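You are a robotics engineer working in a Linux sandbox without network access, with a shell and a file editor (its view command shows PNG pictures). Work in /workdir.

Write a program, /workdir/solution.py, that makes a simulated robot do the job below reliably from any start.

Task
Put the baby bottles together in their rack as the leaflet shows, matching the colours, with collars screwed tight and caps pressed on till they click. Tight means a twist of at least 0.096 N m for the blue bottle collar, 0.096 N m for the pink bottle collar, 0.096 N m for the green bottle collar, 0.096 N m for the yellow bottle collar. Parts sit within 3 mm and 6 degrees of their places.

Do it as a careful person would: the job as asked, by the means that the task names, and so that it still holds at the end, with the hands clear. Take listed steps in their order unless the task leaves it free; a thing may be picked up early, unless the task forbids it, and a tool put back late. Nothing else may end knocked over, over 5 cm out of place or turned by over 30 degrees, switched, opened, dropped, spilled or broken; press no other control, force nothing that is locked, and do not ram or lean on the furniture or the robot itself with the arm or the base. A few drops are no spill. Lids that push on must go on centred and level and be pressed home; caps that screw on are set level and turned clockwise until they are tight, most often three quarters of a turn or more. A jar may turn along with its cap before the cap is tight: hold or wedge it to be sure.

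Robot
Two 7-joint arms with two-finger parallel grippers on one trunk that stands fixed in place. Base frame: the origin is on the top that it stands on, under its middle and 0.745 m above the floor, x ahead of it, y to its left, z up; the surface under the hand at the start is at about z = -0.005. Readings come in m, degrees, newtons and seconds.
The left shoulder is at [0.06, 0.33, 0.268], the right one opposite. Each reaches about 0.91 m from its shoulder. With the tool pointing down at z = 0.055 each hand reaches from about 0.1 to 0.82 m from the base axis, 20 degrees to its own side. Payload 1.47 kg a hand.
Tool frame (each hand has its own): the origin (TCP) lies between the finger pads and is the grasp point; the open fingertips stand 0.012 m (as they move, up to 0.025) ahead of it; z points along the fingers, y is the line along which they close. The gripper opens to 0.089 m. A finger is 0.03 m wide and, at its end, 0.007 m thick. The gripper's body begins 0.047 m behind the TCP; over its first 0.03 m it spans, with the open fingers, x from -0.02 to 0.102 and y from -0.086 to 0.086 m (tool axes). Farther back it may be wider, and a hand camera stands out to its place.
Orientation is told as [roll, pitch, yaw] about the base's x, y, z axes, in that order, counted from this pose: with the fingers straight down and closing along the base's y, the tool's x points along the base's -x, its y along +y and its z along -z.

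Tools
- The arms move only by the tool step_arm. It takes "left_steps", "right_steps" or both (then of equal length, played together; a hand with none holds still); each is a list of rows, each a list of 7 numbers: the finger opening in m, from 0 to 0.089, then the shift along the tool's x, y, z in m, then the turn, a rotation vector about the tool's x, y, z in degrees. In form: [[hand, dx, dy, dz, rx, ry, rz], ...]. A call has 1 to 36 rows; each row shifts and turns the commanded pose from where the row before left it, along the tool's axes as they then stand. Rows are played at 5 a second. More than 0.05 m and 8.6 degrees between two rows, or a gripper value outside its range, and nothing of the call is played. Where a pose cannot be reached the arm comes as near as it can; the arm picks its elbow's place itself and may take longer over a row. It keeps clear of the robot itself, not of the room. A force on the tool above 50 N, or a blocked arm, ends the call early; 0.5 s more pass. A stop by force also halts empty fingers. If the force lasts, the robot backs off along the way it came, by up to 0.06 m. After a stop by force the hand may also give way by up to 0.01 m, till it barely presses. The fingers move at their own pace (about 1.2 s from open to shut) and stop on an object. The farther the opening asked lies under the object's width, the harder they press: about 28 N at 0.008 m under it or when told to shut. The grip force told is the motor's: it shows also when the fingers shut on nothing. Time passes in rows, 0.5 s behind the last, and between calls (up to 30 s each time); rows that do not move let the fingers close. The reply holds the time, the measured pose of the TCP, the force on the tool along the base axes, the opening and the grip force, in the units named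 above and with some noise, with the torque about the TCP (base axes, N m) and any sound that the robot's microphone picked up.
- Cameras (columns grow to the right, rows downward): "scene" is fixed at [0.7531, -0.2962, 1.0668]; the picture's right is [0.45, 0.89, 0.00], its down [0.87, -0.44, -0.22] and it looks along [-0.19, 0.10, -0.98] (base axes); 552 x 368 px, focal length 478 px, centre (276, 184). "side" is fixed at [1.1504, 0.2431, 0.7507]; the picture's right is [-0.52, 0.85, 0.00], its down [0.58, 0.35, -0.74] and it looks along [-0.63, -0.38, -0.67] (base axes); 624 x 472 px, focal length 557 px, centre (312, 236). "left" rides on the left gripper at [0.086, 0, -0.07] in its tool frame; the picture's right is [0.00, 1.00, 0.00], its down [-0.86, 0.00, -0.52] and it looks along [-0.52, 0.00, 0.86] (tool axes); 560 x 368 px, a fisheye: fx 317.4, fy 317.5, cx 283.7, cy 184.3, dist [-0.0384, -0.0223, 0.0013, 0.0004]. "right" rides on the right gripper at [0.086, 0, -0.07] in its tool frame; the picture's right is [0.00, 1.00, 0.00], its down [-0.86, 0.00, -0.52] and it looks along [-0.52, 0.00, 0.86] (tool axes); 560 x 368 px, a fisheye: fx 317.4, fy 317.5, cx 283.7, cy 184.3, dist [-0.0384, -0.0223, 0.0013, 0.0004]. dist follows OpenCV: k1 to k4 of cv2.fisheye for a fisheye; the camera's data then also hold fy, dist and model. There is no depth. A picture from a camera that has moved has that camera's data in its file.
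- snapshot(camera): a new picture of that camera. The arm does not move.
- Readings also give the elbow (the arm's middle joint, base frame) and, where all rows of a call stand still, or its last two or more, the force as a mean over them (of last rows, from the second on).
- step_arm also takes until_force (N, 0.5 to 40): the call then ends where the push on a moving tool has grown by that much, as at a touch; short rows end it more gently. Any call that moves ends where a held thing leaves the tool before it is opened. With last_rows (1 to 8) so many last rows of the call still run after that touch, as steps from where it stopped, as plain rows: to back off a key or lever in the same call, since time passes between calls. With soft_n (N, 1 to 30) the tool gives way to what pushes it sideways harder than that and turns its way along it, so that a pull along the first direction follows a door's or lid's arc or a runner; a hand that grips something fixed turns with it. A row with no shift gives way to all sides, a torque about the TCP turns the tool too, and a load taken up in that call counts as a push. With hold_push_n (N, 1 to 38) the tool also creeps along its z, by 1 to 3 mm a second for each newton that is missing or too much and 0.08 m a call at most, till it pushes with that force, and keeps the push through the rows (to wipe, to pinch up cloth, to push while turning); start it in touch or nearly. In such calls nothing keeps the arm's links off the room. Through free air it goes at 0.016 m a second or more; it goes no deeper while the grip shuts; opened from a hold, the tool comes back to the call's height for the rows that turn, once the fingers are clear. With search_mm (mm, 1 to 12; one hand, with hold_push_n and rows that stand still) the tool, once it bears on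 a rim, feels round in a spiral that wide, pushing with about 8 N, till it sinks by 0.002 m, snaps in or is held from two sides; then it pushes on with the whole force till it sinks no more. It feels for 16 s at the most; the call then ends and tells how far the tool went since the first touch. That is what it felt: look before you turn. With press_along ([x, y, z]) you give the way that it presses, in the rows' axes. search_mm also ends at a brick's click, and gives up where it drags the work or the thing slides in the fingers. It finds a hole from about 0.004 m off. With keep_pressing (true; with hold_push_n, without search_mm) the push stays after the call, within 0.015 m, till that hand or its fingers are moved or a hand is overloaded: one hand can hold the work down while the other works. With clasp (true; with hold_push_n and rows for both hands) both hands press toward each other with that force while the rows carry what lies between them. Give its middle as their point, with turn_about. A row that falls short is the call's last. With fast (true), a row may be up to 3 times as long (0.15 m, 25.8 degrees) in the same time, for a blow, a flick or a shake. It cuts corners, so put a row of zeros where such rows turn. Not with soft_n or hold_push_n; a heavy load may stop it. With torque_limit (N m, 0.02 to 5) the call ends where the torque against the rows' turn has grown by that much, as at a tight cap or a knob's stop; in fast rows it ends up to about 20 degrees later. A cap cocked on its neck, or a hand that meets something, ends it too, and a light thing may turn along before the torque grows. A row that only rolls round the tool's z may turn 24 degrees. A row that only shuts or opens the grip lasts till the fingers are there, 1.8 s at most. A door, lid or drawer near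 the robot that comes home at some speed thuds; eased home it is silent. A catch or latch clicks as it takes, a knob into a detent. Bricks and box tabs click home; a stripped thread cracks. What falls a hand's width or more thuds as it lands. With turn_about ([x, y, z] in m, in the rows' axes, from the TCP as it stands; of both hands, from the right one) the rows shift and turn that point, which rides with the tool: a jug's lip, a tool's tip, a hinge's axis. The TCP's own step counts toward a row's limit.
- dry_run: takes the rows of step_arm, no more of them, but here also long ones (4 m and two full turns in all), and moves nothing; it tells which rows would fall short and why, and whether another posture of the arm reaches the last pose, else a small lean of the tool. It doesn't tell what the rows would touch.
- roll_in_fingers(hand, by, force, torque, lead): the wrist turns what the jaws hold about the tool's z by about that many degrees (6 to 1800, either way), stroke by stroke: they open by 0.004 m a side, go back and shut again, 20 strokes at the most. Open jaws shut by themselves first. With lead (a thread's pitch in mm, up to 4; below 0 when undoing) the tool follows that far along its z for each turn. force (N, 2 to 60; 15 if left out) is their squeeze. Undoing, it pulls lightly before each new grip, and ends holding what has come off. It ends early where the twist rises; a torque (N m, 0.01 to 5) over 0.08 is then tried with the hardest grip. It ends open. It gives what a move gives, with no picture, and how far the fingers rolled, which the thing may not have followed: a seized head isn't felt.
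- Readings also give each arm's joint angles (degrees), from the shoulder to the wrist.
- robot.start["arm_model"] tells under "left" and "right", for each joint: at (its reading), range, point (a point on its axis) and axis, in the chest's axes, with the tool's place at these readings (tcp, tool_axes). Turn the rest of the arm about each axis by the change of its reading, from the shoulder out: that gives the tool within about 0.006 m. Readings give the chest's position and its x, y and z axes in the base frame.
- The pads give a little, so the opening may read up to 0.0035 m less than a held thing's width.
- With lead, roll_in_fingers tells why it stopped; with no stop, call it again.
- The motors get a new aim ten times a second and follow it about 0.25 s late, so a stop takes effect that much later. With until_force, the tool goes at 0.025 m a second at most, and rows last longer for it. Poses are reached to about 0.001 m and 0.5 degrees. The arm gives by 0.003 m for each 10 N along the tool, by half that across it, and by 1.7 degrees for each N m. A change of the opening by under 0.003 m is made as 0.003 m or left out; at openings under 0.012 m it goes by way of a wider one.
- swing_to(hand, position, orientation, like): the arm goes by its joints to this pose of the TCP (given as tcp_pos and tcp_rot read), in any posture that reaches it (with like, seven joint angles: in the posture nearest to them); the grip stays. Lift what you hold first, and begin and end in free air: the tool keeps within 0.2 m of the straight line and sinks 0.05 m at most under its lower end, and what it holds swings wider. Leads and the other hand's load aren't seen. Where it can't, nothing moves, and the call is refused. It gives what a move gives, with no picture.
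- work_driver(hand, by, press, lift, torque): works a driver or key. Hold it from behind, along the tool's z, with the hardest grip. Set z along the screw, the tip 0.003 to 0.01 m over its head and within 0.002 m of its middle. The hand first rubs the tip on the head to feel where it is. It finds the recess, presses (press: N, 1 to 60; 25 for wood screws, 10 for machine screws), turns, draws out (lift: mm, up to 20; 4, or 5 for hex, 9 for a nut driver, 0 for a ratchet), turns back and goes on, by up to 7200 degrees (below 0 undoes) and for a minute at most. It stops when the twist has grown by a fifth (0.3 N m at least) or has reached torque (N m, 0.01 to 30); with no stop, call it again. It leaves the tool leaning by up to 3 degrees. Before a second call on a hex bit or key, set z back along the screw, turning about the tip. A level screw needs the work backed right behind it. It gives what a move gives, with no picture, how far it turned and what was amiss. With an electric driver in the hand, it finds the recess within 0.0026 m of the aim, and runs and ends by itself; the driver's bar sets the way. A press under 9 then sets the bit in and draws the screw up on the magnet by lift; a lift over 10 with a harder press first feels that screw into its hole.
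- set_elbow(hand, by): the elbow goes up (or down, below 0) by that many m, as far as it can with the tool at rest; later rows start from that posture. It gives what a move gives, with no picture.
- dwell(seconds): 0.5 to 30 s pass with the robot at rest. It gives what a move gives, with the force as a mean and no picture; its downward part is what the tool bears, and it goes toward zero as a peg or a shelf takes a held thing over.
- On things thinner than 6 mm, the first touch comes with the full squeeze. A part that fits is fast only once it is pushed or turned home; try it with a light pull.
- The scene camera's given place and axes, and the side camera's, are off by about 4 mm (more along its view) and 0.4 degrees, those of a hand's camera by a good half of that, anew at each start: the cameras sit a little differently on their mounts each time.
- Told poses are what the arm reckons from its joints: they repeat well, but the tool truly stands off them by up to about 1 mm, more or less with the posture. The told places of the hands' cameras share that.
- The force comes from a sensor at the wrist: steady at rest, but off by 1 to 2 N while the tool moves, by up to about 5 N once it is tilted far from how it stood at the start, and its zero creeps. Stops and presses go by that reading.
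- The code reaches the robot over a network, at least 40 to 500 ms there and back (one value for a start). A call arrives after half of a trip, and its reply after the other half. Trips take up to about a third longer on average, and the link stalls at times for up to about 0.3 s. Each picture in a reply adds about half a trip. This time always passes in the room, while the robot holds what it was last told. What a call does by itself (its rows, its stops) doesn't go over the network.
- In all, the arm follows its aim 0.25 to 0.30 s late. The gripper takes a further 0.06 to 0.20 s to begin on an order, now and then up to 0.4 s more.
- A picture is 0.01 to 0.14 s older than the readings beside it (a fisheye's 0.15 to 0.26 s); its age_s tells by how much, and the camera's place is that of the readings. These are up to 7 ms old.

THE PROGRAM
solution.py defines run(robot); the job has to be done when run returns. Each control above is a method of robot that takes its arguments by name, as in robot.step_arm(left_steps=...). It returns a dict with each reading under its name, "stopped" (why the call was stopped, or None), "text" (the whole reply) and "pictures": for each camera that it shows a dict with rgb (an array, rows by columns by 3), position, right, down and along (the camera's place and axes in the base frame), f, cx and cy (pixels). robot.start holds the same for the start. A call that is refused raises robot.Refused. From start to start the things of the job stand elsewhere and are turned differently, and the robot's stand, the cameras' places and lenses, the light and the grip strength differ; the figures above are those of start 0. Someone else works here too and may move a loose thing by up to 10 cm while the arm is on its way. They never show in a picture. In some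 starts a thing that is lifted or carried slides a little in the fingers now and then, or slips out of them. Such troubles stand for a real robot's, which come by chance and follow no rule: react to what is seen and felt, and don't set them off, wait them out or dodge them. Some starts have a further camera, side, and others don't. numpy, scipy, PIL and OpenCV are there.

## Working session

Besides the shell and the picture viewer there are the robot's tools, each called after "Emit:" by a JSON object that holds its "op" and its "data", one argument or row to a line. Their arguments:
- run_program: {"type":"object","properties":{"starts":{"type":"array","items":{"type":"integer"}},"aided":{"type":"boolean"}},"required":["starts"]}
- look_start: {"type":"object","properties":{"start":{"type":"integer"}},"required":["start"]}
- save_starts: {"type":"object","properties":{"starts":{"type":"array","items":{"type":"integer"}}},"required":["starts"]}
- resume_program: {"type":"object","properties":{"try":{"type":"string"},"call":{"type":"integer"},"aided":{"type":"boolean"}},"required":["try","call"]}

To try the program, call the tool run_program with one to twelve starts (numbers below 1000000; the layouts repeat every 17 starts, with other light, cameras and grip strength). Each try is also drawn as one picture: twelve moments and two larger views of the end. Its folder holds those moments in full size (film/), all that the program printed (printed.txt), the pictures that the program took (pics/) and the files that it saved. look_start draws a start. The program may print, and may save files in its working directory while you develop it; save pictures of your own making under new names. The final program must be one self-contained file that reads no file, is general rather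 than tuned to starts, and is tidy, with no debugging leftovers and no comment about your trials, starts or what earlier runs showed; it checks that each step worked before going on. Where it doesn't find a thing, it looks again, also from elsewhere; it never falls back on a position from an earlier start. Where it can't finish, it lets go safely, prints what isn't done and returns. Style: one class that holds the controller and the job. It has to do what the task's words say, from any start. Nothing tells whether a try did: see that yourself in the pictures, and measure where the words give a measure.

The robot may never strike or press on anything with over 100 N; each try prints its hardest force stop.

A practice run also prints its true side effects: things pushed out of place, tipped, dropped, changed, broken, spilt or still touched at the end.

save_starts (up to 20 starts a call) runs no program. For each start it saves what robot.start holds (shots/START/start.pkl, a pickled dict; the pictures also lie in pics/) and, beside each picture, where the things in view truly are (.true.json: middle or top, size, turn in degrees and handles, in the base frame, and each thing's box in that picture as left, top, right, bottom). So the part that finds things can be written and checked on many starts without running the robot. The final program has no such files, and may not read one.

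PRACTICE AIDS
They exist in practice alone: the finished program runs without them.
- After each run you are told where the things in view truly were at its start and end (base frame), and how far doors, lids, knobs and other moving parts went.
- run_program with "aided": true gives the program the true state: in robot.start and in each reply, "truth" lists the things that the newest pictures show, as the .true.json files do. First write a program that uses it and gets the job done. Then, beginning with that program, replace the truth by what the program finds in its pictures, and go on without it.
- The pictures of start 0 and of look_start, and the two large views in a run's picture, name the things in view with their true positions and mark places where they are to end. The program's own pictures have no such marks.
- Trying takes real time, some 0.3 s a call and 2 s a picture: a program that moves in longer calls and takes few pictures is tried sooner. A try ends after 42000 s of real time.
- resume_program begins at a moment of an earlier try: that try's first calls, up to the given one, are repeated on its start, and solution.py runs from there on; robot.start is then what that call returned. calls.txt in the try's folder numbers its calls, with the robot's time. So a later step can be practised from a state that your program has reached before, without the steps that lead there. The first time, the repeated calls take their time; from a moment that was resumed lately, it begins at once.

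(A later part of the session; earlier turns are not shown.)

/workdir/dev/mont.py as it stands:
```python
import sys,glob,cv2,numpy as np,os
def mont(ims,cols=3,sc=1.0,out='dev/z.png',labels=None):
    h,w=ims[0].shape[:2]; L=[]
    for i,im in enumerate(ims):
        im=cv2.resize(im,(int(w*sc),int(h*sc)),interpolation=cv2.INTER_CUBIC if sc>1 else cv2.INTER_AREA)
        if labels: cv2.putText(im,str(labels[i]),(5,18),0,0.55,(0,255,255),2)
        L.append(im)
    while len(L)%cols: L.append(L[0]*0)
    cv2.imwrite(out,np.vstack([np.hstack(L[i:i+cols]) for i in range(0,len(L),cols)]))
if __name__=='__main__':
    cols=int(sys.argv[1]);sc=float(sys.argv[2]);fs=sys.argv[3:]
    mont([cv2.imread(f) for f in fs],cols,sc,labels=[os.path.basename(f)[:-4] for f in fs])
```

View /workdir/dev/z.png

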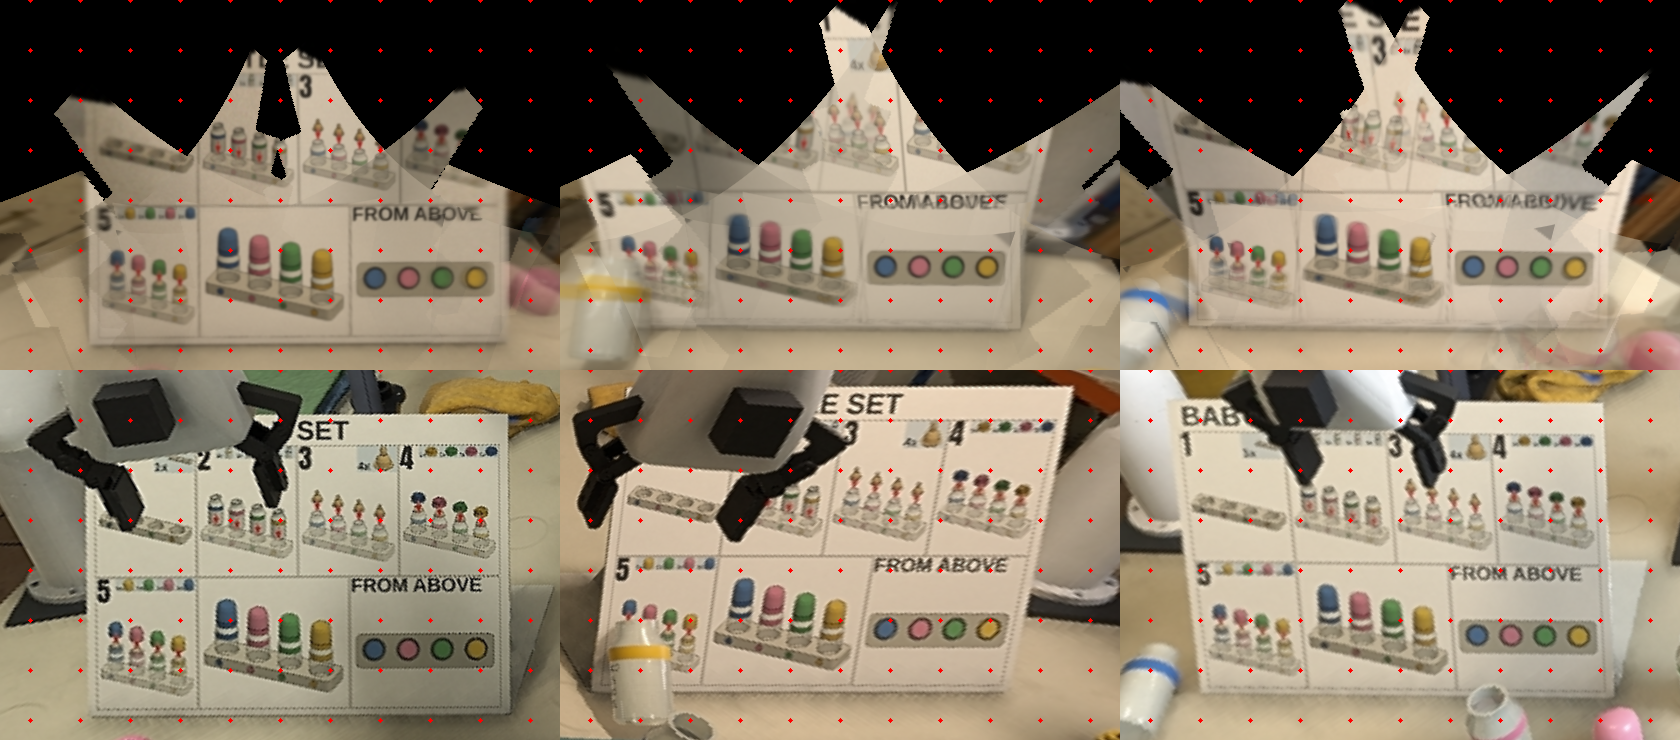

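```bash
cd /workdir; sed -n '/^def run/,$p' runs/011_start0/solution.py; grep -v TRUTH runs/011_start0/printed.txt | sed -e 's/\[[-0-9., ]*\] \(None\|stop\)/\1/' | cut -c1-330 | head -24; echo; grep -v TRUTH runs/012_start0/printed.txt | sed -e 's/\[[-0-9., ]*\] \(None\|stop\)/\1/' | cut -c1-300 | tail -12; grep -h -i "search\|felt" runs/00[789]*/printed.txt | cut -c1-600 | head -2
```

```text
def run(robot):
    b=B(robot); L='left';Rr='right'
    def T():
        b.T=b.last['truth'];a=b.find('green bottle collar');c=b.find('green baby bottle');print('   rel',(a['yaw']-c['yaw'])%360,c['yaw'],a['centre'])
    w=0.03
    b.grip(Rr,0.056)
    b.rows(Rr,[[0.056,0,0,-0.016,0,0,0]]+[[0.056,0,0,0,0,0,0]]*2)
    for i in range(7):
        b.grip(Rr,w);b.grip(Rr,0.05)
        b.rows(Rr,[[0.05,0,0,-0.0015,0,0,0]])
    b.rows(Rr,[[0.05,0,0,0.003,0,0,0]])
    b.grip(Rr,w)
    for f in (8,12,16,22):
        for i in range(6):
            b.rows(Rr,[[w,0,0,0,0,0,0]]*(8 if i==0 else 0)+[[w,0,0,0,0,0,2]]*3,hold_push_n=f,tag=str(f));T()
        for i in range(8):
            b.rows(Rr,[[w,0,0,0,0,0,0]]*(8 if i==0 else 0)+[[w,0,0,0,0,0,-0.5]]*2,hold_push_n=25,tag='undo');T()
grip t 129.6 right [0.5209, -0.0745, 0.1161] [-0.1, -0.2, -64.7] F [0.1, 0.0, 0.0] T [0.01, 0.02, -0.01] w 0.0556 0.1 None []
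 t 130.9 right [0.5207, -0.075, 0.128] [-0.1, -0.2, -64.8] F [0.1, 0.2, -0.2] T [-0.02, 0.02, -0.01] w 0.0556 0.1 None []
grip t 132.4 right [0.5208, -0.0749, 0.128] [-0.1, -0.2, -64.7] F [0.3, 0.2, 0.1] T [-0.02, 0.04, -0.01] w 0.0468 28.2 None []
grip t 133.5 right [0.5208, -0.075, 0.1279] [-0.1, -0.2, -64.7] F [0.1, 0.3, -0.2] T [-0.03, 0.03, -0.01] w 0.0497 0.0 None []
 t 134.4 right [0.5208, -0.0751, 0.129] [-0.1, -0.2, -64.8] F [0.2, 0.3, -0.1] T [-0.04, 0.04, -0.01] w 0.0497 0.1 None []
grip t 135.9 right [0.5208, -0.0751, 0.1291] [-0.1, -0.2, -64.8] F [0.2, 0.2, 0.2] T [-0.03, 0.04, -0.01] w 0.0468 28.2 None []
grip t 137.0 right [0.5208, -0.0752, 0.129] [-0.1, -0.2, -64.8] F [0.2, 0.3, -0.2] T [-0.04, 0.04, -0.01] w 0.0497 0.0 None []
 t 138.0 right [0.5209, -0.075, 0.1302] [-0.1, -0.2, -64.8] F [0.3, 0.2, 0.0] T [-0.02, 0.05, -0.01] w 0.0497 0.0 None []
grip t 139.5 right [0.5212, -0.0746, 0.1342] [0.0, -0.3, -64.7] F [-1.0, -0.5, 5.1] T [-0.04, 0.07, 0.0] w 0.0403 26.9 None []
grip t 141.2 right [0.5211, -0.0747, 0.1342] [-0.1, -0.2, -64.8] F [0.1, 0.1, 0.0] T [-0.01, 0.03, -0.01] w 0.0504 0.0 None []
 t 142.1 right [0.5199, -0.0747, 0.1322] [-0.1, -0.2, -64.8] F [0.2, 0.4, 0.0] T [-0.05, 0.04, 0.0] w 0.0504 0.0 None []
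grip t 143.6 right [0.5207, -0.0748, 0.1343] [0.0, -0.2, -64.8] F [0.0, 0.1, 3.7] T [-0.04, 0.08, 0.0] w 0.0403 25.7 None []
grip t 144.8 right [0.5209, -0.0746, 0.1328] [0.0, -0.2, -64.8] F [0.3, 0.3, 0.8] T [-0.04, 0.07, 0.0] w 0.0504 0.4 None []
 t 145.9 right [0.5203, -0.0748, 0.1338] [0.0, -0.2, -64.8] F [0.1, 0.3, 0.0] T [-0.04, 0.02, 0.0] w 0.0504 0.1 None []
grip t 147.4 right [0.5205, -0.0748, 0.1344] [0.0, -0.2, -64.8] F [0.2, 0.3, 1.8] T [-0.06, 0.07, 0.0] w 0.0403 24.8 None []
grip t 148.9 right [0.5203, -0.0748, 0.1337] [0.0, -0.2, -64.8] F [0.1, 0.2, 0.0] T [-0.03, 0.03, 0.0] w 0.0504 0.1 None []
 t 149.8 right [0.5203, -0.0748, 0.1347] [0.0, -0.2, -64.8] F [0.2, 0.2, 0.1] T [-0.02, 0.04, 0.0] w 0.0504 0.0 None []
grip t 151.3 right [0.5204, -0.0748, 0.1348] [0.0, -0.2, -64.8] F [0.2, 0.3, 0.2] T [-0.03, 0.04, 0.0] w 0.0403 25.4 None []
grip t 152.4 right [0.5204, -0.0748, 0.1348] [0.0, -0.2, -64.8] F [0.1, 0.3, -0.1] T [-0.04, 0.03, 0.0] w 0.0504 0.0 None []
 t 153.3 right [0.5205, -0.0748, 0.137] [0.0, -0.2, -64.8] F [0.2, 0.4, -0.3] T [-0.05, 0.04, -0.01] w 0.0504 0.0 None []
grip t 154.8 right [0.5206, -0.0748, 0.137] [0.0, -0.2, -64.8] F [0.2, 0.4, -0.1] T [-0.04, 0.03, 0.0] w 0.0403 24.7 None []
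grip t 156.1 right [0.5206, -0.0748, 0.1369] [-0.1, -0.2, -64.8] F [0.2, 0.2, -0.2] T [-0.03, 0.03, 0.0] w 0.0504 0.1 None []
 t 157.0 right [0.5208, -0.0747, 0.1379] [0.0, -0.2, -64.8] F [0.1, 0.3, -0.2] T [-0.04, 0.02, -0.01] w 0.0504 0.1 None []
 t 157.9 right [0.5207, -0.0746, 0.1357] [0.0, -0.2, -64.8] F [0.3, 0.1, -0.1] T [0.0, 0.04, 0.0] w 0.0504 0.0 None []

grip t 264.1 right [0.5245, -0.0716, 0.1422] [-0.3, -0.3, 164.7] F [0.0, 0.2, -0.1] T [-0.02, 0.0, -0.01] w 0.0596 0.0 None []
go[ 0.5235 -0.0722  0.2   ] t 265.1 right [0.5212, -0.0722, 0.1899] [0.0, -0.7, 164.6] F [0.0, 0.5, -0.3] T [-0.06, 0.0, -0.02] w 0.0596 0.1 None []
grip t 267.4 right [0.5214, -0.0719, 0.1897] [0.0, -0.7, 164.7] F [0.0, 0.2, -0.1] T [-0.02, 0.01, -0.01] w 0.0 22.8 None []
go[ 0.5235 -0.0722  0.16  ] t 268.9 right [0.5213, -0.0721, 0.1776] [0.0, -0.7, 164.7] F [0.0, 0.1, 0.7] T [-0.02, 0.01, -0.01] w 0.0 22.0 stopped in row 1 (right hand): the force on the tool changed by as much as was asked; the commanded pose now lies on the row's line, as far along as the tool got
 t 270.6 right [0.5229, -0.0714, 0.177] [-0.3, -0.4, 164.6] F [-0.8, -1.0, 10.0] T [-0.01, 0.1, -0.01] w 0.0 22.5 None []
 t 272.4 right [0.5237, -0.0712, 0.1765] [-0.4, -0.2, 164.6] F [-2.2, -0.9, 15.4] T [0.05, 0.1, 0.01] w 0.0 22.0 None []
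 t 274.1 right [0.5245, -0.071, 0.1763] [-0.6, -0.3, 164.7] F [-2.7, -1.8, 20.2] T [0.0, 0.26, 0.02] w 0.0 21.9 None ['heard: snap']
 t 275.8 right [0.5253, -0.0708, 0.1761] [-0.7, -0.3, 164.7] F [-3.5, -2.2, 25.6] T [0.0, 0.36, 0.02] w 0.0 21.8 None []
 t 277.6 right [0.5264, -0.0701, 0.1762] [-0.8, -0.2, 164.6] F [-4.3, -3.2, 30.1] T [-0.02, 0.43, -0.01] w 0.0 21.1 None []
 t 279.2 right [0.5273, -0.0693, 0.1763] [-1.1, -0.1, 164.6] F [-5.8, -4.4, 38.5] T [0.01, 0.55, -0.04] w 0.0 21.8 None []
go[ 0.5235 -0.0722  0.22  ] t 280.4 right [0.517, -0.0753, 0.1926] [-0.1, -0.3, 164.6] F [0.0, 0.0, -0.4] T [0.0, 0.0, -0.01] w 0.0 22.5 None []
grip t 282.5 right [0.5175, -0.0751, 0.1936] [-0.2, -0.7, 164.5] F [0.0, 0.0, -0.1] T [0.01, 0.01, -0.01] w 0.0805 0.0 None []
```

```bash
cd /workdir/dev; ls -la . src; cat src/a_geo.py
```

```text
.:
total 17568
drwxr-xr-x 3 agent agent    4096 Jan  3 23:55 .
drwxr-xr-x 7 agent agent    4096 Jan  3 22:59 ..
-rw-r--r-- 1 agent agent     966 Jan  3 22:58 a.py
-rw-r--r-- 1 agent agent     575 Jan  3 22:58 b.py
-rw-r--r-- 1 agent agent     518 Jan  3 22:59 c.py
-rw-r--r-- 1 agent agent    2023 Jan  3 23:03 cam0.py
-rw-r--r-- 1 agent agent    1330 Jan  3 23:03 d.py
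-rw-r--r-- 1 agent agent    2842 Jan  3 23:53 ld.py
-rw-r--r-- 1 agent agent    4189 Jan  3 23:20 lib0.py
-rw-r--r-- 1 agent agent 3007087 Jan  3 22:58 m_scene0.png
-rw-r--r-- 1 agent agent 2647713 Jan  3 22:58 m_scene1.png
-rw-r--r-- 1 agent agent 4474301 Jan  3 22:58 m_side0.png
-rw-r--r-- 1 agent agent 3922561 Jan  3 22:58 m_side1.png
-rw-r--r-- 1 agent agent     668 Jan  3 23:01 mont.py
drwxr-xr-x 2 agent agent    4096 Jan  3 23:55 src
-rw-r--r-- 1 agent agent    2331 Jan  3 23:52 t_col.py
-rw-r--r-- 1 agent agent    1014 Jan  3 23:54 t_find.py
-rw-r--r-- 1 agent agent    2095 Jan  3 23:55 t_leaf.py
-rw-r--r-- 1 agent agent    2331 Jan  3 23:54 t_prof.py
-rw-r--r-- 1 agent agent    3164 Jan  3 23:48 t_rack0.py
-rw-r--r-- 1 agent agent 1433472 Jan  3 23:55 z.png
-rw-r--r-- 1 agent agent 2424290 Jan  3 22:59 z2.png

src:
total 36
drwxr-xr-x 2 agent agent  4096 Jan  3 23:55 .
drwxr-xr-x 3 agent agent  4096 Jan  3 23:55 ..
-rw-r--r-- 1 agent agent  5608 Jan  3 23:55 a_geo.py
-rw-r--r-- 1 agent agent 11290 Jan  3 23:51 b_vision.py
-rw-r--r-- 1 agent agent  4847 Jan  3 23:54 c_find.py
"""Assembles four baby bottles in their rack: bottles, teats, collars, then caps."""
from types import SimpleNamespace as Record

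import cv2
import numpy as np
from scipy.spatial.transform import Rotation

X, Y, Z = np.eye(3)
TOOL_DOWN = np.diag([-1.0, 1.0, -1.0])
SIDES = {"left": 1, "right": -1}
OPEN = 0.089
CAMERA_IN_TOOL = np.array([0.086, 0.0, -0.07])

# The rack's holes from the robot's right to its left, as the leaflet shows them.
COLOURS = ("blue", "pink", "green", "yellow")
RACK_OUTLINE = ((-0.036, 0.042), (-0.1575, 0.1575))
RACK_HEIGHT = 0.026
HOLE_PITCH = 0.078
HOLE_RADIUS = 0.026
HOLE_DEPTH = 0.021
MAT_THICKNESS = 0.009

# Outlines of the parts as (radius, height over the foot).
PROFILES = {
    "bottle": np.array([(22.5, 0), (25, 3), (25, 72), (18, 83), (18, 99)]) / 1000,
    "teat": np.array([(12.5, 0), (13, 4.9), (17.75, 4.91), (17.75, 6.2), (13, 6.21), (13, 14), (11.8, 19.3), (9.5, 23.5),
                      (5, 27), (5.5, 36), (4.8, 40), (3, 42)]) / 1000,
    "collar": np.array([(23.1, 0), (23.1, 12.8), (20, 12.81), (20, 19)]) / 1000,
    "cap": np.array([(23, 0), (22.3, 20), (21.3, 30), (18.7, 37.5), (10, 41.7), (1, 42)]) / 1000,
}
BAND = (0.0595, 0.072)
NECK_BORE = 0.0147
COLLAR_BORE = 0.0137


def unit(vectors):
    return vectors / np.maximum(np.linalg.norm(vectors, axis=-1, keepdims=True), 1e-12)


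def turn(degrees):
    """The rotation matrix of a rotation vector given in degrees."""
    return Rotation.from_rotvec(degrees, degrees=True).as_matrix()


def turn_vector(matrix):
    return Rotation.from_matrix(matrix).as_rotvec(degrees=True)


def angle_between(a, b):
    return np.degrees(np.arccos(np.clip(np.sum(unit(a) * unit(b), axis=-1), -1, 1)))


def axes_along(axis):
    """The smallest rotation that takes z to this axis."""
    hinge = np.cross(Z, axis)
    return turn((unit(hinge) if np.linalg.norm(hinge) > 1e-9 else X) * angle_between(Z, axis))


def to_base(frame, points):
    return frame.place + points @ frame.axes.T


def to_local(frame, points):
    return (points - frame.place) @ frame.axes


def changed(record, **fields):
    return Record(**{**vars(record), **fields})


def tool_axes(yaw, pitch=0.0):
    return turn(Z * yaw) @ TOOL_DOWN @ turn(Y * pitch)


def fingertip(opening):
    """How far the fingertips stand ahead of the TCP; they swing on links 55 mm long."""
    return np.sqrt(0.055 ** 2 - (opening / 2 - 0.009) ** 2) - 0.030


def grid(*axes):
    return np.stack(np.meshgrid(*axes, indexing="ij"), axis=-1).reshape(-1, len(axes))


def finger_blocks(opening):
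    """Both fingers as boxes in the tool frame, each given by its x, y and z limits."""
    tip, inner = fingertip(opening), opening / 2
    steps = ((0.015, 0.0, 0.007, 0.0, 0.022), (0.016, 0.0, 0.012, 0.020, 0.045), (0.017, 0.004, 0.020, 0.038, 0.085),
             (0.012, 0.018, 0.035, 0.048, 0.085))
    return [((-half, half), sorted((side * (inner + near), side * (inner + far))), (tip - back, tip - front))
            for side in (1, -1) for half, near, far, front, back in steps]


def project(view, points):
    local = to_local(view, points)
    radius = np.maximum(np.hypot(local[..., 0], local[..., 1]), 1e-12)
    angle = np.arctan2(radius, local[..., 2])
    bounded = np.minimum(angle, 1.3)
    bent = angle * np.polyval([*view.distortion[::-1], 1], bounded ** 2)
    return local[..., :2] * (bent / radius)[..., None] * view.focal + view.centre


def camera_rays(view, pixels):
    """Unit rays through these pixels, in the camera's own axes."""
    flat = (pixels - view.centre) / view.focal
    bent = np.maximum(np.linalg.norm(flat, axis=-1), 1e-12)
    angle = bent
    for _ in range(8):
        angle = bent / np.polyval([*view.distortion[::-1], 1], np.minimum(angle, 1.3) ** 2)
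    return np.concatenate([flat * (np.sin(angle) / bent)[..., None], np.cos(angle)[..., None]], axis=-1)


def at_height(view, pixels, height):
    rays = camera_rays(view, pixels) @ view.axes.T
    return view.place + rays * ((height - view.place[2]) / np.minimum(rays[..., 2:], -1e-3))


def sample(image, pixels):
    """Reads an image at a two-dimensional array of pixel positions; outside it is zero."""
    return cv2.remap(image, pixels.astype(np.float32), None, cv2.INTER_LINEAR)


def mount(view, error):
    """Corrects a view's told place by the camera's mounting error (shift in m, turn in degrees)."""
    view.place = view.told_place + view.told_axes @ error[:3]
    view.axes = view.told_axes @ turn(error[3:])


def make_view(picture, hand, tool, opening):
    """A hand camera's picture with its geometry and a mask of what the fingers leave free."""
    axes = np.array([picture["right"], picture["down"], picture["along"]]).T
    view = Record(hand=hand, told_place=np.array(picture["position"]), told_axes=Rotation.from_matrix(axes).as_matrix(),
                  focal=np.array([picture["f"], picture["fy"]]), centre=np.array([picture["cx"], picture["cy"]]),
                  distortion=list(picture["dist"]), tints={}, white=np.ones(3, np.float32),
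                  rgb=cv2.GaussianBlur(np.asarray(picture["rgb"], np.float32), (0, 0), 0.6))
    mount(view, np.zeros(6))
    view.fingers = [to_base(tool, grid(*(np.linspace(*span, 3) for span in block))) for block in finger_blocks(opening)]
    mask_fingers(view, 9)
    return view


def mask_fingers(view, margin):
    free = np.ones(view.rgb.shape[:2], np.uint8)
    for block in view.fingers:
        cv2.fillConvexPoly(free, cv2.convexHull(project(view, block).round().astype(np.int32)), 0)
    view.free = cv2.erode(free, np.ones((2 * margin + 1,) * 2)).astype(np.float32)
```

```bash
cd /workdir/dev; cat src/b_vision.py
```

```text
TINT, LIGHT, PLAIN = range(3)  # What marks an edge: the part's colour ends, it gets darker, or any change.


def circle(count):
    angles = np.arange(count) * 2 * np.pi / count
    return np.stack([np.cos(angles), np.sin(angles), 0 * angles], axis=-1)


def edge_set(points, tangents, outward, role):
    """Rows of point, tangent, outward direction and role."""
    return np.concatenate([*np.broadcast_arrays(points, tangents, outward), np.full((len(points), 1), role)], axis=1)


def ring_edges(radius, height, outward, role, keep=slice(None)):
    radial = circle(48)
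    return edge_set(radial * radius + Z * height, np.cross(Z, radial), radial * outward[0] + Z * outward[1], role)[keep]


def line_edges(start, end, outward, role, spacing):
    count = max(1, int(np.linalg.norm(end - start) / spacing))
    return edge_set(start + (np.arange(count)[:, None] + 0.5) / count * (end - start), unit(end - start), outward, role)


def inside(kind, points, margin=0.0):
    radii, heights = PROFILES[kind].T
    within = (points[..., 2] > -margin) & (points[..., 2] < heights[-1] + margin)
    return within & (np.hypot(points[..., 0], points[..., 1]) < np.interp(points[..., 2], heights, radii) + margin)


def silhouette(kind, eye):
    """The visible outline of a part as seen from a point, both in the part's own frame."""
    profile = PROFILES[kind]
    steps = np.diff(profile, axis=0)
    normals = np.vstack([(0, -1), unit(steps[:, ::-1] * (1, -1)), (0, 1)])
    anchors = np.vstack([profile[0], profile])
    levels = np.sum(normals * anchors, axis=1) - normals[:, 1] * eye[2]
    facing = normals[:, :1] * (circle(48) @ eye) > levels[:, None]
    sets = [ring_edges(*corner, normals[i] + normals[i + 1], TINT, facing[i] != facing[i + 1])
            for i, corner in enumerate(profile)]
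    for corner, step, normal, level in zip(profile, steps, normals[1:], levels[1:]):
        reach = normal[0] * np.hypot(*eye[:2])
        if abs(level) < reach:
            for angle in np.arctan2(eye[1], eye[0]) + np.arccos(level / reach) * np.array([1, -1]):
                plane = np.array([(np.cos(angle), np.sin(angle), 0), Z])
                sets.append(line_edges(corner @ plane, (corner + step) @ plane, normal @ plane, TINT, 0.003))
    edges = np.concatenate(sets)
    trail = unit(eye - edges[:, :3])[:, None] * np.arange(0.002, 0.05, 0.0015)[:, None]
    edges[inside(kind, edges[:, None, :3] - trail, -0.0002).any(axis=1), 9] = PLAIN
    return edges[~inside(kind, edges[:, None, :3] + trail, -0.0002).any(axis=1)]


def hole_offset(colour):
    return Y * HOLE_PITCH * (COLOURS.index(colour) - 1.5)


def model_edges(kind, eye):
    """The edges that a thing should show to an eye, in the thing's own frame."""
    if kind == "rack":
        (near, far), (_, end) = RACK_OUTLINE
        sets = [ring_edges(HOLE_RADIUS, 0, (-1, 0), LIGHT) + np.r_[hole_offset(c), np.zeros(7)] for c in COLOURS]
        for side, x in ((-1, near), (1, far)):
            sets.append(line_edges(X * x - Y * 0.14, X * x + Y * 0.14, X * side, LIGHT, 0.008))
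            sets.append(line_edges(Y * side * end - X * 0.024, Y * side * end + X * 0.03, Y * side, LIGHT, 0.004))
        return np.concatenate(sets)
    sets = [silhouette(kind, eye)]
    radius, top = PROFILES[kind][-1]
    if kind == "collar" and eye[2] > top:
        sets.append(ring_edges(COLLAR_BORE, top, (-1, 0), PLAIN))
    if kind == "bottle":
        sets[0][:, 9] = PLAIN
        body = PROFILES[kind][:, 0].max()
        front = circle(48) @ eye > body + 0.08 * np.linalg.norm(eye)
        sets += [ring_edges(body, BAND[0], (0, -1), TINT, front), ring_edges(body, BAND[1], (0, 1), TINT, front)]
        if eye[2] > top + 0.2 * np.linalg.norm(eye):
            sets += [ring_edges(radius, top, (1, 0), LIGHT), ring_edges(NECK_BORE, top, (-1, 0), LIGHT)]
    return np.concatenate(sets)


def middle(thing):
    return to_base(thing, Z * PROFILES[thing.kind][-1, 1] / 2) if thing.kind in PROFILES else thing.place


def hidden_by(things, eye, points):
    """Which points lie behind one of these parts, as seen from the eye."""
    hidden = np.zeros(len(points), bool)
    rays = unit(eye - points)
    for thing in things:
        nearest = np.sum((middle(thing) - points) * rays, axis=1)
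        close = np.linalg.norm(points + rays * nearest[:, None] - middle(thing), axis=1) < 0.06
        depths = np.maximum(nearest[close, None] + np.arange(-0.055, 0.056, 0.005), 0.004)
        trail = points[close, None] + rays[close, None] * depths[..., None]
        hidden[close] |= inside(thing.kind, to_local(thing, trail), 0.001).any(axis=1)
    return hidden


def match_edges(thing, view, reach, others):
    """Looks across each of the thing's edges, up to `reach` pixels away, for that edge in the picture."""
    edges = model_edges(thing.kind, to_local(thing, view.place))
    points = to_base(thing, edges[:, :3])
    pixels = project(view, points)
    usable = (sample(view.free, pixels[None])[0] > 0.99) & ~hidden_by(others, view.place, points)
    if usable.sum() < 8:
        return None
    edges, points, pixels = edges[usable], points[usable], pixels[usable]
    tangents, roles = edges[:, 3:6] @ thing.axes.T, edges[:, 9]
    across = unit((project(view, points + 1e-4 * tangents) - pixels)[:, ::-1] * (1, -1))
    outward = project(view, points + 1e-4 * edges[:, 6:9] @ thing.axes.T) - pixels
    across *= np.where(np.sum(outward * across, axis=1) < 0, -1, 1)[:, None]
    offsets = np.arange(-2 * reach - 4, 2 * reach + 5) / 2
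    lines = pixels[:, None] + offsets[:, None] * across[:, None]
    rgb = cv2.remap(view.rgb, lines.astype(np.float32), None, cv2.INTER_CUBIC, borderMode=cv2.BORDER_REPLICATE)
    change = rgb[:, 2:-6] - rgb[:, 6:-2]
    strength = np.where(roles[:, None] == LIGHT, np.maximum(change @ (1.0, 0.5, 0.2), 0), np.linalg.norm(change, axis=2))
    ending = np.ones_like(strength)
    if (roles == TINT).any():
        level = sample(tint(view, thing.colour), lines[roles == TINT])
        ending[roles == TINT] = np.clip(level[:, :-8] - level[:, 8:], 0, 1)
    free = sample(view.free, lines)
    offsets = offsets[4:-4]
    response = strength * np.clip(3 * ending, 0.05, 1) * free[:, 2:-6] * free[:, 6:-2]
    best = 1 + np.argmax((np.sqrt(response) * np.exp(-0.5 * (offsets / reach) ** 2))[:, 1:-1], axis=1)
    before, peak, after = (response[np.arange(len(best)), best + step] for step in (-1, 0, 1))
    found = offsets[best] + np.clip(0.25 * (after - before) / np.maximum(2 * peak - before - after, 1e-3), -0.5, 0.5)
    rays = camera_rays(view, pixels + found[:, None] * across) @ view.axes.T
    trust = np.clip(peak / 12 - 0.2, 0, 1) * np.where(roles == PLAIN, min(0.5, 1.5 / reach), 1)
    return Record(points=points, planes=unit(np.cross(rays, tangents)), trust=trust, roles=roles, found=found,
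                  ending=ending[:, 2 * reach], view=view)


def solve_edges(jacobian, misses, trust, spread, moved, scale):
    """One robust least-squares step; `spread` holds each parameter near the value that it had at first."""
    step = np.zeros(len(spread))
    for width in (2 * scale, scale, scale):
        weights = trust / (1 + ((misses + jacobian @ step) / width) ** 2)
        normal = jacobian.T @ (weights[:, None] * jacobian) + np.diag(spread ** -2.0)
        step = -np.linalg.solve(normal, jacobian.T @ (weights * misses) + moved / spread ** 2)
    return step


def edge_equations(match, pivot):
    """Each edge's miss in pixels, and how it changes with the thing's pose and with the camera's mounting."""
    view = match.view
    sight = match.points - view.place
    planes = match.planes * view.focal[0] / np.linalg.norm(sight, axis=1, keepdims=True)
    pose = np.hstack([planes, np.radians(np.cross(match.points - pivot, planes))])
    mounting = -np.hstack([planes @ view.axes, np.radians(np.cross(sight, planes)) @ view.axes])
    return np.sum(sight * planes, axis=1), pose, mounting, match.trust


def fit(thing, views, spread, reaches=(8, 5, 3, 2, 2), others=(), axes=np.eye(3), mounting=None):
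    """Moves a thing's model until its edges lie on those in the views, and scores the result from 0 to 1.

    `spread` tells how far it may shift (m) along and turn (degrees) about these axes. A `mounting` error
    that is given is fitted too, in place.
    """
    thing = changed(thing, score=0.0)
    spread = np.maximum(np.r_[spread, np.repeat([0.003, 0.3], 3) * (mounting is not None)], 1e-7)
    moved = np.zeros(12)
    for reach in reaches:
        matches = [match for view in views if (match := match_edges(thing, view, reach, others))]
        if not matches:
            return thing
        pivot = middle(thing)
        misses, pose, camera, trust = map(np.concatenate, zip(*(edge_equations(m, pivot) for m in matches)))
        jacobian = np.hstack([pose[:, :3] @ axes, pose[:, 3:] @ axes, camera])
        step = solve_edges(jacobian, misses, trust, spread, moved, reach / 3)
        moved += step
        rotation = turn(axes @ step[3:6])
        thing.place = pivot + axes @ step[:3] + rotation @ (thing.place - pivot)
        thing.axes = rotation @ thing.axes
        if mounting is not None:
            mounting += step[6:]
            for view in views:
                mount(view, mounting)
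    thing.score = likeness(matches)
    return thing


def likeness(matches):
    """The share of a model's edges that the pictures bear out."""
    roles, found, trust, ending = (np.concatenate([getattr(match, name) for match in matches])
                                   for name in ("roles", "found", "trust", "ending"))
    weights = np.choose(roles.astype(int), (1.0, 0.5, 0.25))
    borne = np.exp(-(found / 1.3) ** 4) * np.clip(3 * trust, 0, 1) * np.clip(2.5 * ending, 0, 1)
    return float(np.sum(weights * borne) / (weights.sum() + 5))


def seen_from_above(views, maps, xs, ys, height):
    """The mean of these per-view maps over a level grid."""
    points = grid(xs, ys, [height]).reshape(len(xs), len(ys), 3)
    total, count = 0, 0
    for view, image in zip(views, maps):
        values = sample(np.dstack([image * view.free, view.free]), project(view, points))
        total, count = total + values[..., 0], count + values[..., 1]
    return total / (count + 0.05)


def find_rack(views, height):
    """Finds the rack roughly, as a bar of its size that interrupts the teal mat."""
    xs, ys, span = np.arange(0.2, 0.9, 0.003), np.arange(-0.6, 0.6, 0.003), np.arange(-60, 61) * 0.003
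    teal = [np.clip(20 * (v.rgb @ np.float32([-2, 1, 1])) / (v.rgb.sum(axis=2) + 30) + 0.5, -1, 1) for v in views]
    mat = seen_from_above(views, teal, xs, ys, height)
    limits, best = np.array(RACK_OUTLINE), []
    for yaw in range(-60, 61, 2):
        local = grid(span, span) @ turn(Z * yaw)[:2, :2]
        gap = np.maximum(limits[:, 0] - local, local - limits[:, 1]).max(axis=1).reshape(len(span), -1)
        rim, border = (gap < 0) & (gap > -0.01), (gap > 0) & (gap < 0.012)
        scores = cv2.filter2D(mat, -1, np.float32(border / border.sum() - rim / rim.sum()))
        row, column = np.unravel_index(scores.argmax(), scores.shape)
        best.append((scores.max(), xs[row], ys[column], yaw))
    _, x, y, yaw = max(best)
    return Record(kind="rack", place=np.array([x, y, height]), axes=turn(Z * yaw))
```

```bash
cd /workdir/dev; cat src/c_find.py; cat ld.py; cat t_find.py
```

```text
# After white balance: the hues over which a colour fades in and out, and the saturations over which it fades in.
HUES = {"pink": ((-62, -48, -8, 6), (0.10, 0.24)), "green": ((82, 98, 148, 164), (0.13, 0.28)),
        "blue": ((198, 207, 228, 242), (0.16, 0.36)), "yellow": ((36, 41, 62, 76), (0.26, 0.50)),
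        "tan": ((28, 34, 48, 62), (0.12, 0.44))}


def tint(view, colour):
    """How much each pixel has this colour, from 0 to 1."""
    if colour not in view.tints:
        hue, saturation, value = cv2.split(cv2.cvtColor(view.rgb / view.white, cv2.COLOR_RGB2HSV))
        hues, saturations = HUES[colour]
        view.tints[colour] = np.float32(np.interp((hue + 90) % 360 - 90, hues, (0, 1, 1, 0))
                                        * np.interp(saturation * value / (value + 6), saturations, (0, 1)))
    return view.tints[colour]


def white_of(rack, views):
    """The camera's colour cast, read from the rack's white top."""
    points = to_base(rack, grid((-0.028, 0, 0.03), (-HOLE_PITCH, 0, HOLE_PITCH), [0]))[None]
    colours = np.concatenate([sample(v.rgb * v.free[..., None], project(v, points))[0] for v in views])
    colours = colours[colours.min(axis=1) > 60]
    colours = colours[colours.max(axis=1) <= max(245, np.percentile(colours.max(axis=1), 20))]
    return np.median(colours / colours.mean(axis=1, keepdims=True), axis=0)


def surface(thing, count=16):
    """Points spread over a part's outside."""
    radii, heights = PROFILES[thing.kind].T
    levels = np.union1d(heights, np.arange(0, heights[-1], 0.01))
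    rings = np.interp(levels, heights, radii)[:, None, None] * circle(count) + levels[:, None, None] * Z
    return to_base(thing, rings.reshape(-1, 3))


def colour_spots(views, colour, area, height, radii, taken, count):
    """The places at this height where the views best agree on a ring or disc of the colour."""
    cell = 0.004
    xs, ys = (np.arange(*span, cell) for span in area)
    level = seen_from_above(views, [tint(view, colour) for view in views], xs, ys, height)
    distance = np.linalg.norm(grid(*[np.arange(-12, 13) * cell] * 2), axis=1).reshape(25, 25)
    shape, around = (distance >= radii[0]) & (distance <= radii[1]), np.abs(distance - radii[1] - 0.012) < 0.005
    scores = cv2.filter2D(level, -1, np.float32(shape / shape.sum() - around / around.sum())).ravel()
    places, spots = grid(xs, ys, [height]), []
    for place in taken:
        scores[np.linalg.norm(places[:, :2] - place[:2], axis=1) < 0.028] = 0
    while len(spots) < count and scores.max() > 0.05:
        spots.append(places[scores.argmax()])
        scores[np.linalg.norm(places - spots[-1], axis=1) < 0.025] = 0
    return spots


# Where each part shows most of its colour: the height over its foot, and the inner and outer radius there.
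COLOURED = {"bottle": (0.063, 0.021, 0.028), "teat": (0.010, 0, 0.016), "collar": (0.013, 0.014, 0.024),
            "cap": (0.021, 0, 0.021)}
SURE, LIKELY = 0.7, 0.45


def search(kind, colour, views, area, mat, others):
    """The best match for a loose part in this area, standing or fallen over; None if there is no likely one."""
    height, *radii = COLOURED[kind]
    taken = [to_base(other, Z * COLOURED[other.kind][0]) for other in others]

    def trial(spot, axis):
        guess = Record(kind=kind, colour=colour, place=spot - height * axis, axes=axes_along(axis))
        showing = [view for view in views if sample(view.free, project(view, spot)[None, None]) > 0.5]
        nearest = sorted(showing, key=lambda view: np.linalg.norm(view.place - spot))[:6]
        near = [other for other in others if np.linalg.norm(other.place - spot) < 0.2]
        part = fit(guess, nearest, (0.01, 0.01, 0.004, 10, 10, 10), (12, 8, 5, 3), near)
        if part.score > 0.15:
            part = fit(part, nearest, (0.01, 0.01, 0.004, 10, 10, 10), (5, 3, 2, 2), near)
        resting = -0.016 < surface(part)[:, 2].min() - mat < RACK_HEIGHT + 0.006
        apart = all(np.linalg.norm(middle(part) - middle(other)) > 0.024 for other in near)
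        return changed(part, score=part.score * resting * apart)

    standing = [(mat + height - 0.003, radii, [Z])]
    leaning = [(mat + height * 0.9, (0, 0.014), [turn(hinge * 40) @ Z for hinge in circle(6)])]
    lying = [(mat + (0.036 if kind == "bottle" else 0.016), (0, 0.012), [*circle(10), -Z])]
    found = []
    for level, shape, axes in standing + lying + leaning:
        for spot in colour_spots(views, colour, area, level, shape, taken, 4):
            sunk = spot - Z * 0.014 * (kind == "bottle" and len(axes) > 6)
            found += [trial(sunk, axis) for axis in axes]
            if max(part.score for part in found) > SURE:
                return max(found, key=lambda part: part.score)
    return max((part for part in found if part.score > LIKELY), key=lambda part: part.score, default=None)
import pickle,sys,glob,numpy as np,cv2
sys.path.insert(0,'/workdir/dev')
from mont import mont
for f in sorted(glob.glob('/workdir/dev/src/*.py')): exec(compile(open(f).read(),f,'exec'))
np.set_printoptions(precision=4,suppress=True,linewidth=180)
def things(p):
    T=p['truth']; return T['things'] if isinstance(T,dict) else T
def toolpose(p):
    h=p['cam'];r=p['read']; return np.array(r[h+'_tcp_pos']),Rotation.from_euler('xyz',r[h+'_tcp_rot'],degrees=True).as_matrix()@TOOL_DOWN
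def canvas(v,k=2): return cv2.resize((255*(np.clip(v.rgb[:,:,::-1],0,255)/255.)**0.75).astype(np.uint8),None,fx=k,fy=k,interpolation=cv2.INTER_CUBIC)
def dots(im,uv,col=(0,0,255),k=2,r=1):
    for u in uv.reshape(-1,2): cv2.circle(im,(int(round((u[0]*k+(k-1)/2)*8)),int(round((u[1]*k+(k-1)/2)*8))),r*8,col,-1,cv2.LINE_AA,3)
def mkview(p):
    h=p['cam'];t,R=toolpose(p); v=make_view(p,h,Record(place=t,axes=R),p['read'][h+'_width']); v.tag=p['tag']; v.truth=things(p) if p.get('truth') else None; v.tool=Record(place=t,axes=R); return v
def load_survey(d):
    S=[p for p in pickle.load(open(d+'/shots.pkl','rb')) if p['cam'] in SIDES]
    V=[mkview(p) for p in S]
    rack=fit(find_rack(V[:1],0.03),V[:1],[.02,.02,.02,0,0,5],(10,6,4,2,2)); s0=rack.score; racks={};M={}
    for h in SIDES:
        m=M[h]=np.zeros(6);W=[v for v in V if v.hand==h]
        racks[h]=fit(rack,W,[.02,.02,.02,0,0,5],(14,10,7,5,3,2,2,2),mounting=m)
        for v in W: mask_fingers(v,2)
    T={}
    for v in V:
        for t in v.truth:
            if not any(k[0]==t['name'] and np.linalg.norm(np.array(k[1])-t['centre'])<0.02 for k in T): T[(t['name'],tuple(t['centre']))]=t
    return V,racks,M,list(T.values()),s0
def kindcol(t):
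    w=t['name'].split(); return w[-1],('tan' if w[-1]=='teat' else w[0])
def prep(d):
    V,R,M,T,s0=load_survey(d)
    for h in SIDES:
        W=[v for v in V if v.hand==h];w=white_of(R[h],W)
        for v in W: v.white=w
    return V,R,T
def compare(p,T):
    L=[t for t in T if kindcol(t)==(p.kind,p.colour)]
    if not L: return None,np.zeros(3)+9,0
    t=min(L,key=lambda t:np.linalg.norm(middle(p)-t['centre']));return t,(middle(p)-t['centre'])*1000,angle_between(p.axes[:,2],Z)-t['tilt']
def draw(im,v,p,k=2,others=()):
    e=model_edges(p.kind,to_local(p,v.place))
    for r,c in ((0,(0,0,255)),(1,(255,0,0)),(2,(0,255,255))): dots(im,project(v,to_base(p,e[e[:,9]==r,:3])),c,k)
def crop(v,c,parts=(),col=None,r=36,k=4):
    im=canvas(v,k)
    if col: im=cv2.cvtColor(cv2.resize((tint(v,col)*255).astype(np.uint8),None,fx=k,fy=k),cv2.COLOR_GRAY2BGR)
    for p in parts: draw(im,v,p,k)
    u=project(v,np.array(c))*k; return cv2.getRectSubPix(im,(2*r*k,2*r*k),(int(u[0]),int(u[1])))
def near(V,c,n): 
    c=np.array(c); return sorted([v for v in V if sample(v.free,project(v,c)[None,None])>.5],key=lambda v:np.linalg.norm(v.place-c))[:n]
exec(open('dev/ld.py').read())
import time
from multiprocessing import Pool
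cv2.setNumThreads(1)
def one(d):
    V,R,T=prep(d);t0=time.time();c=(R['left'].place+R['right'].place)/2;mat=c[2]-RACK_HEIGHT;area=((c[0]-.36,c[0]+.4),(c[1]-.52,c[1]+.52))
    P=[];out=d[5:];E=[]
    for kind in ('bottle','collar','cap','teat'):
        for col in COLOURS:
            p=search(kind,'tan' if kind=='teat' else col,V,area,mat,P)
            if p is None: out+=f'\n   MISSING {kind} {col}';continue
            P.append(p);t,e,a=compare(p,T);E.append((kind,e,a,p.score))
            if p.score<0.72 or np.linalg.norm(e)>2.5 or abs(a)>4: out+=f'\n   {kind} {col} score {p.score:.2f} err {np.round(e,1)} tilt {t["tilt"]} {a:+.1f}'
    return out+f' [{time.time()-t0:.0f}s]',E
if __name__=='__main__':
    A=[]
    for o,E in Pool(2).imap(one,sys.argv[1:]): print(o,flush=True);A+=E
    for k in PROFILES: x=np.array([[*e,a,s] for kk,e,a,s in A if kk==k and np.linalg.norm(e)<5]);print(k,x.mean(0).round(2),x.std(0).round(2))
```

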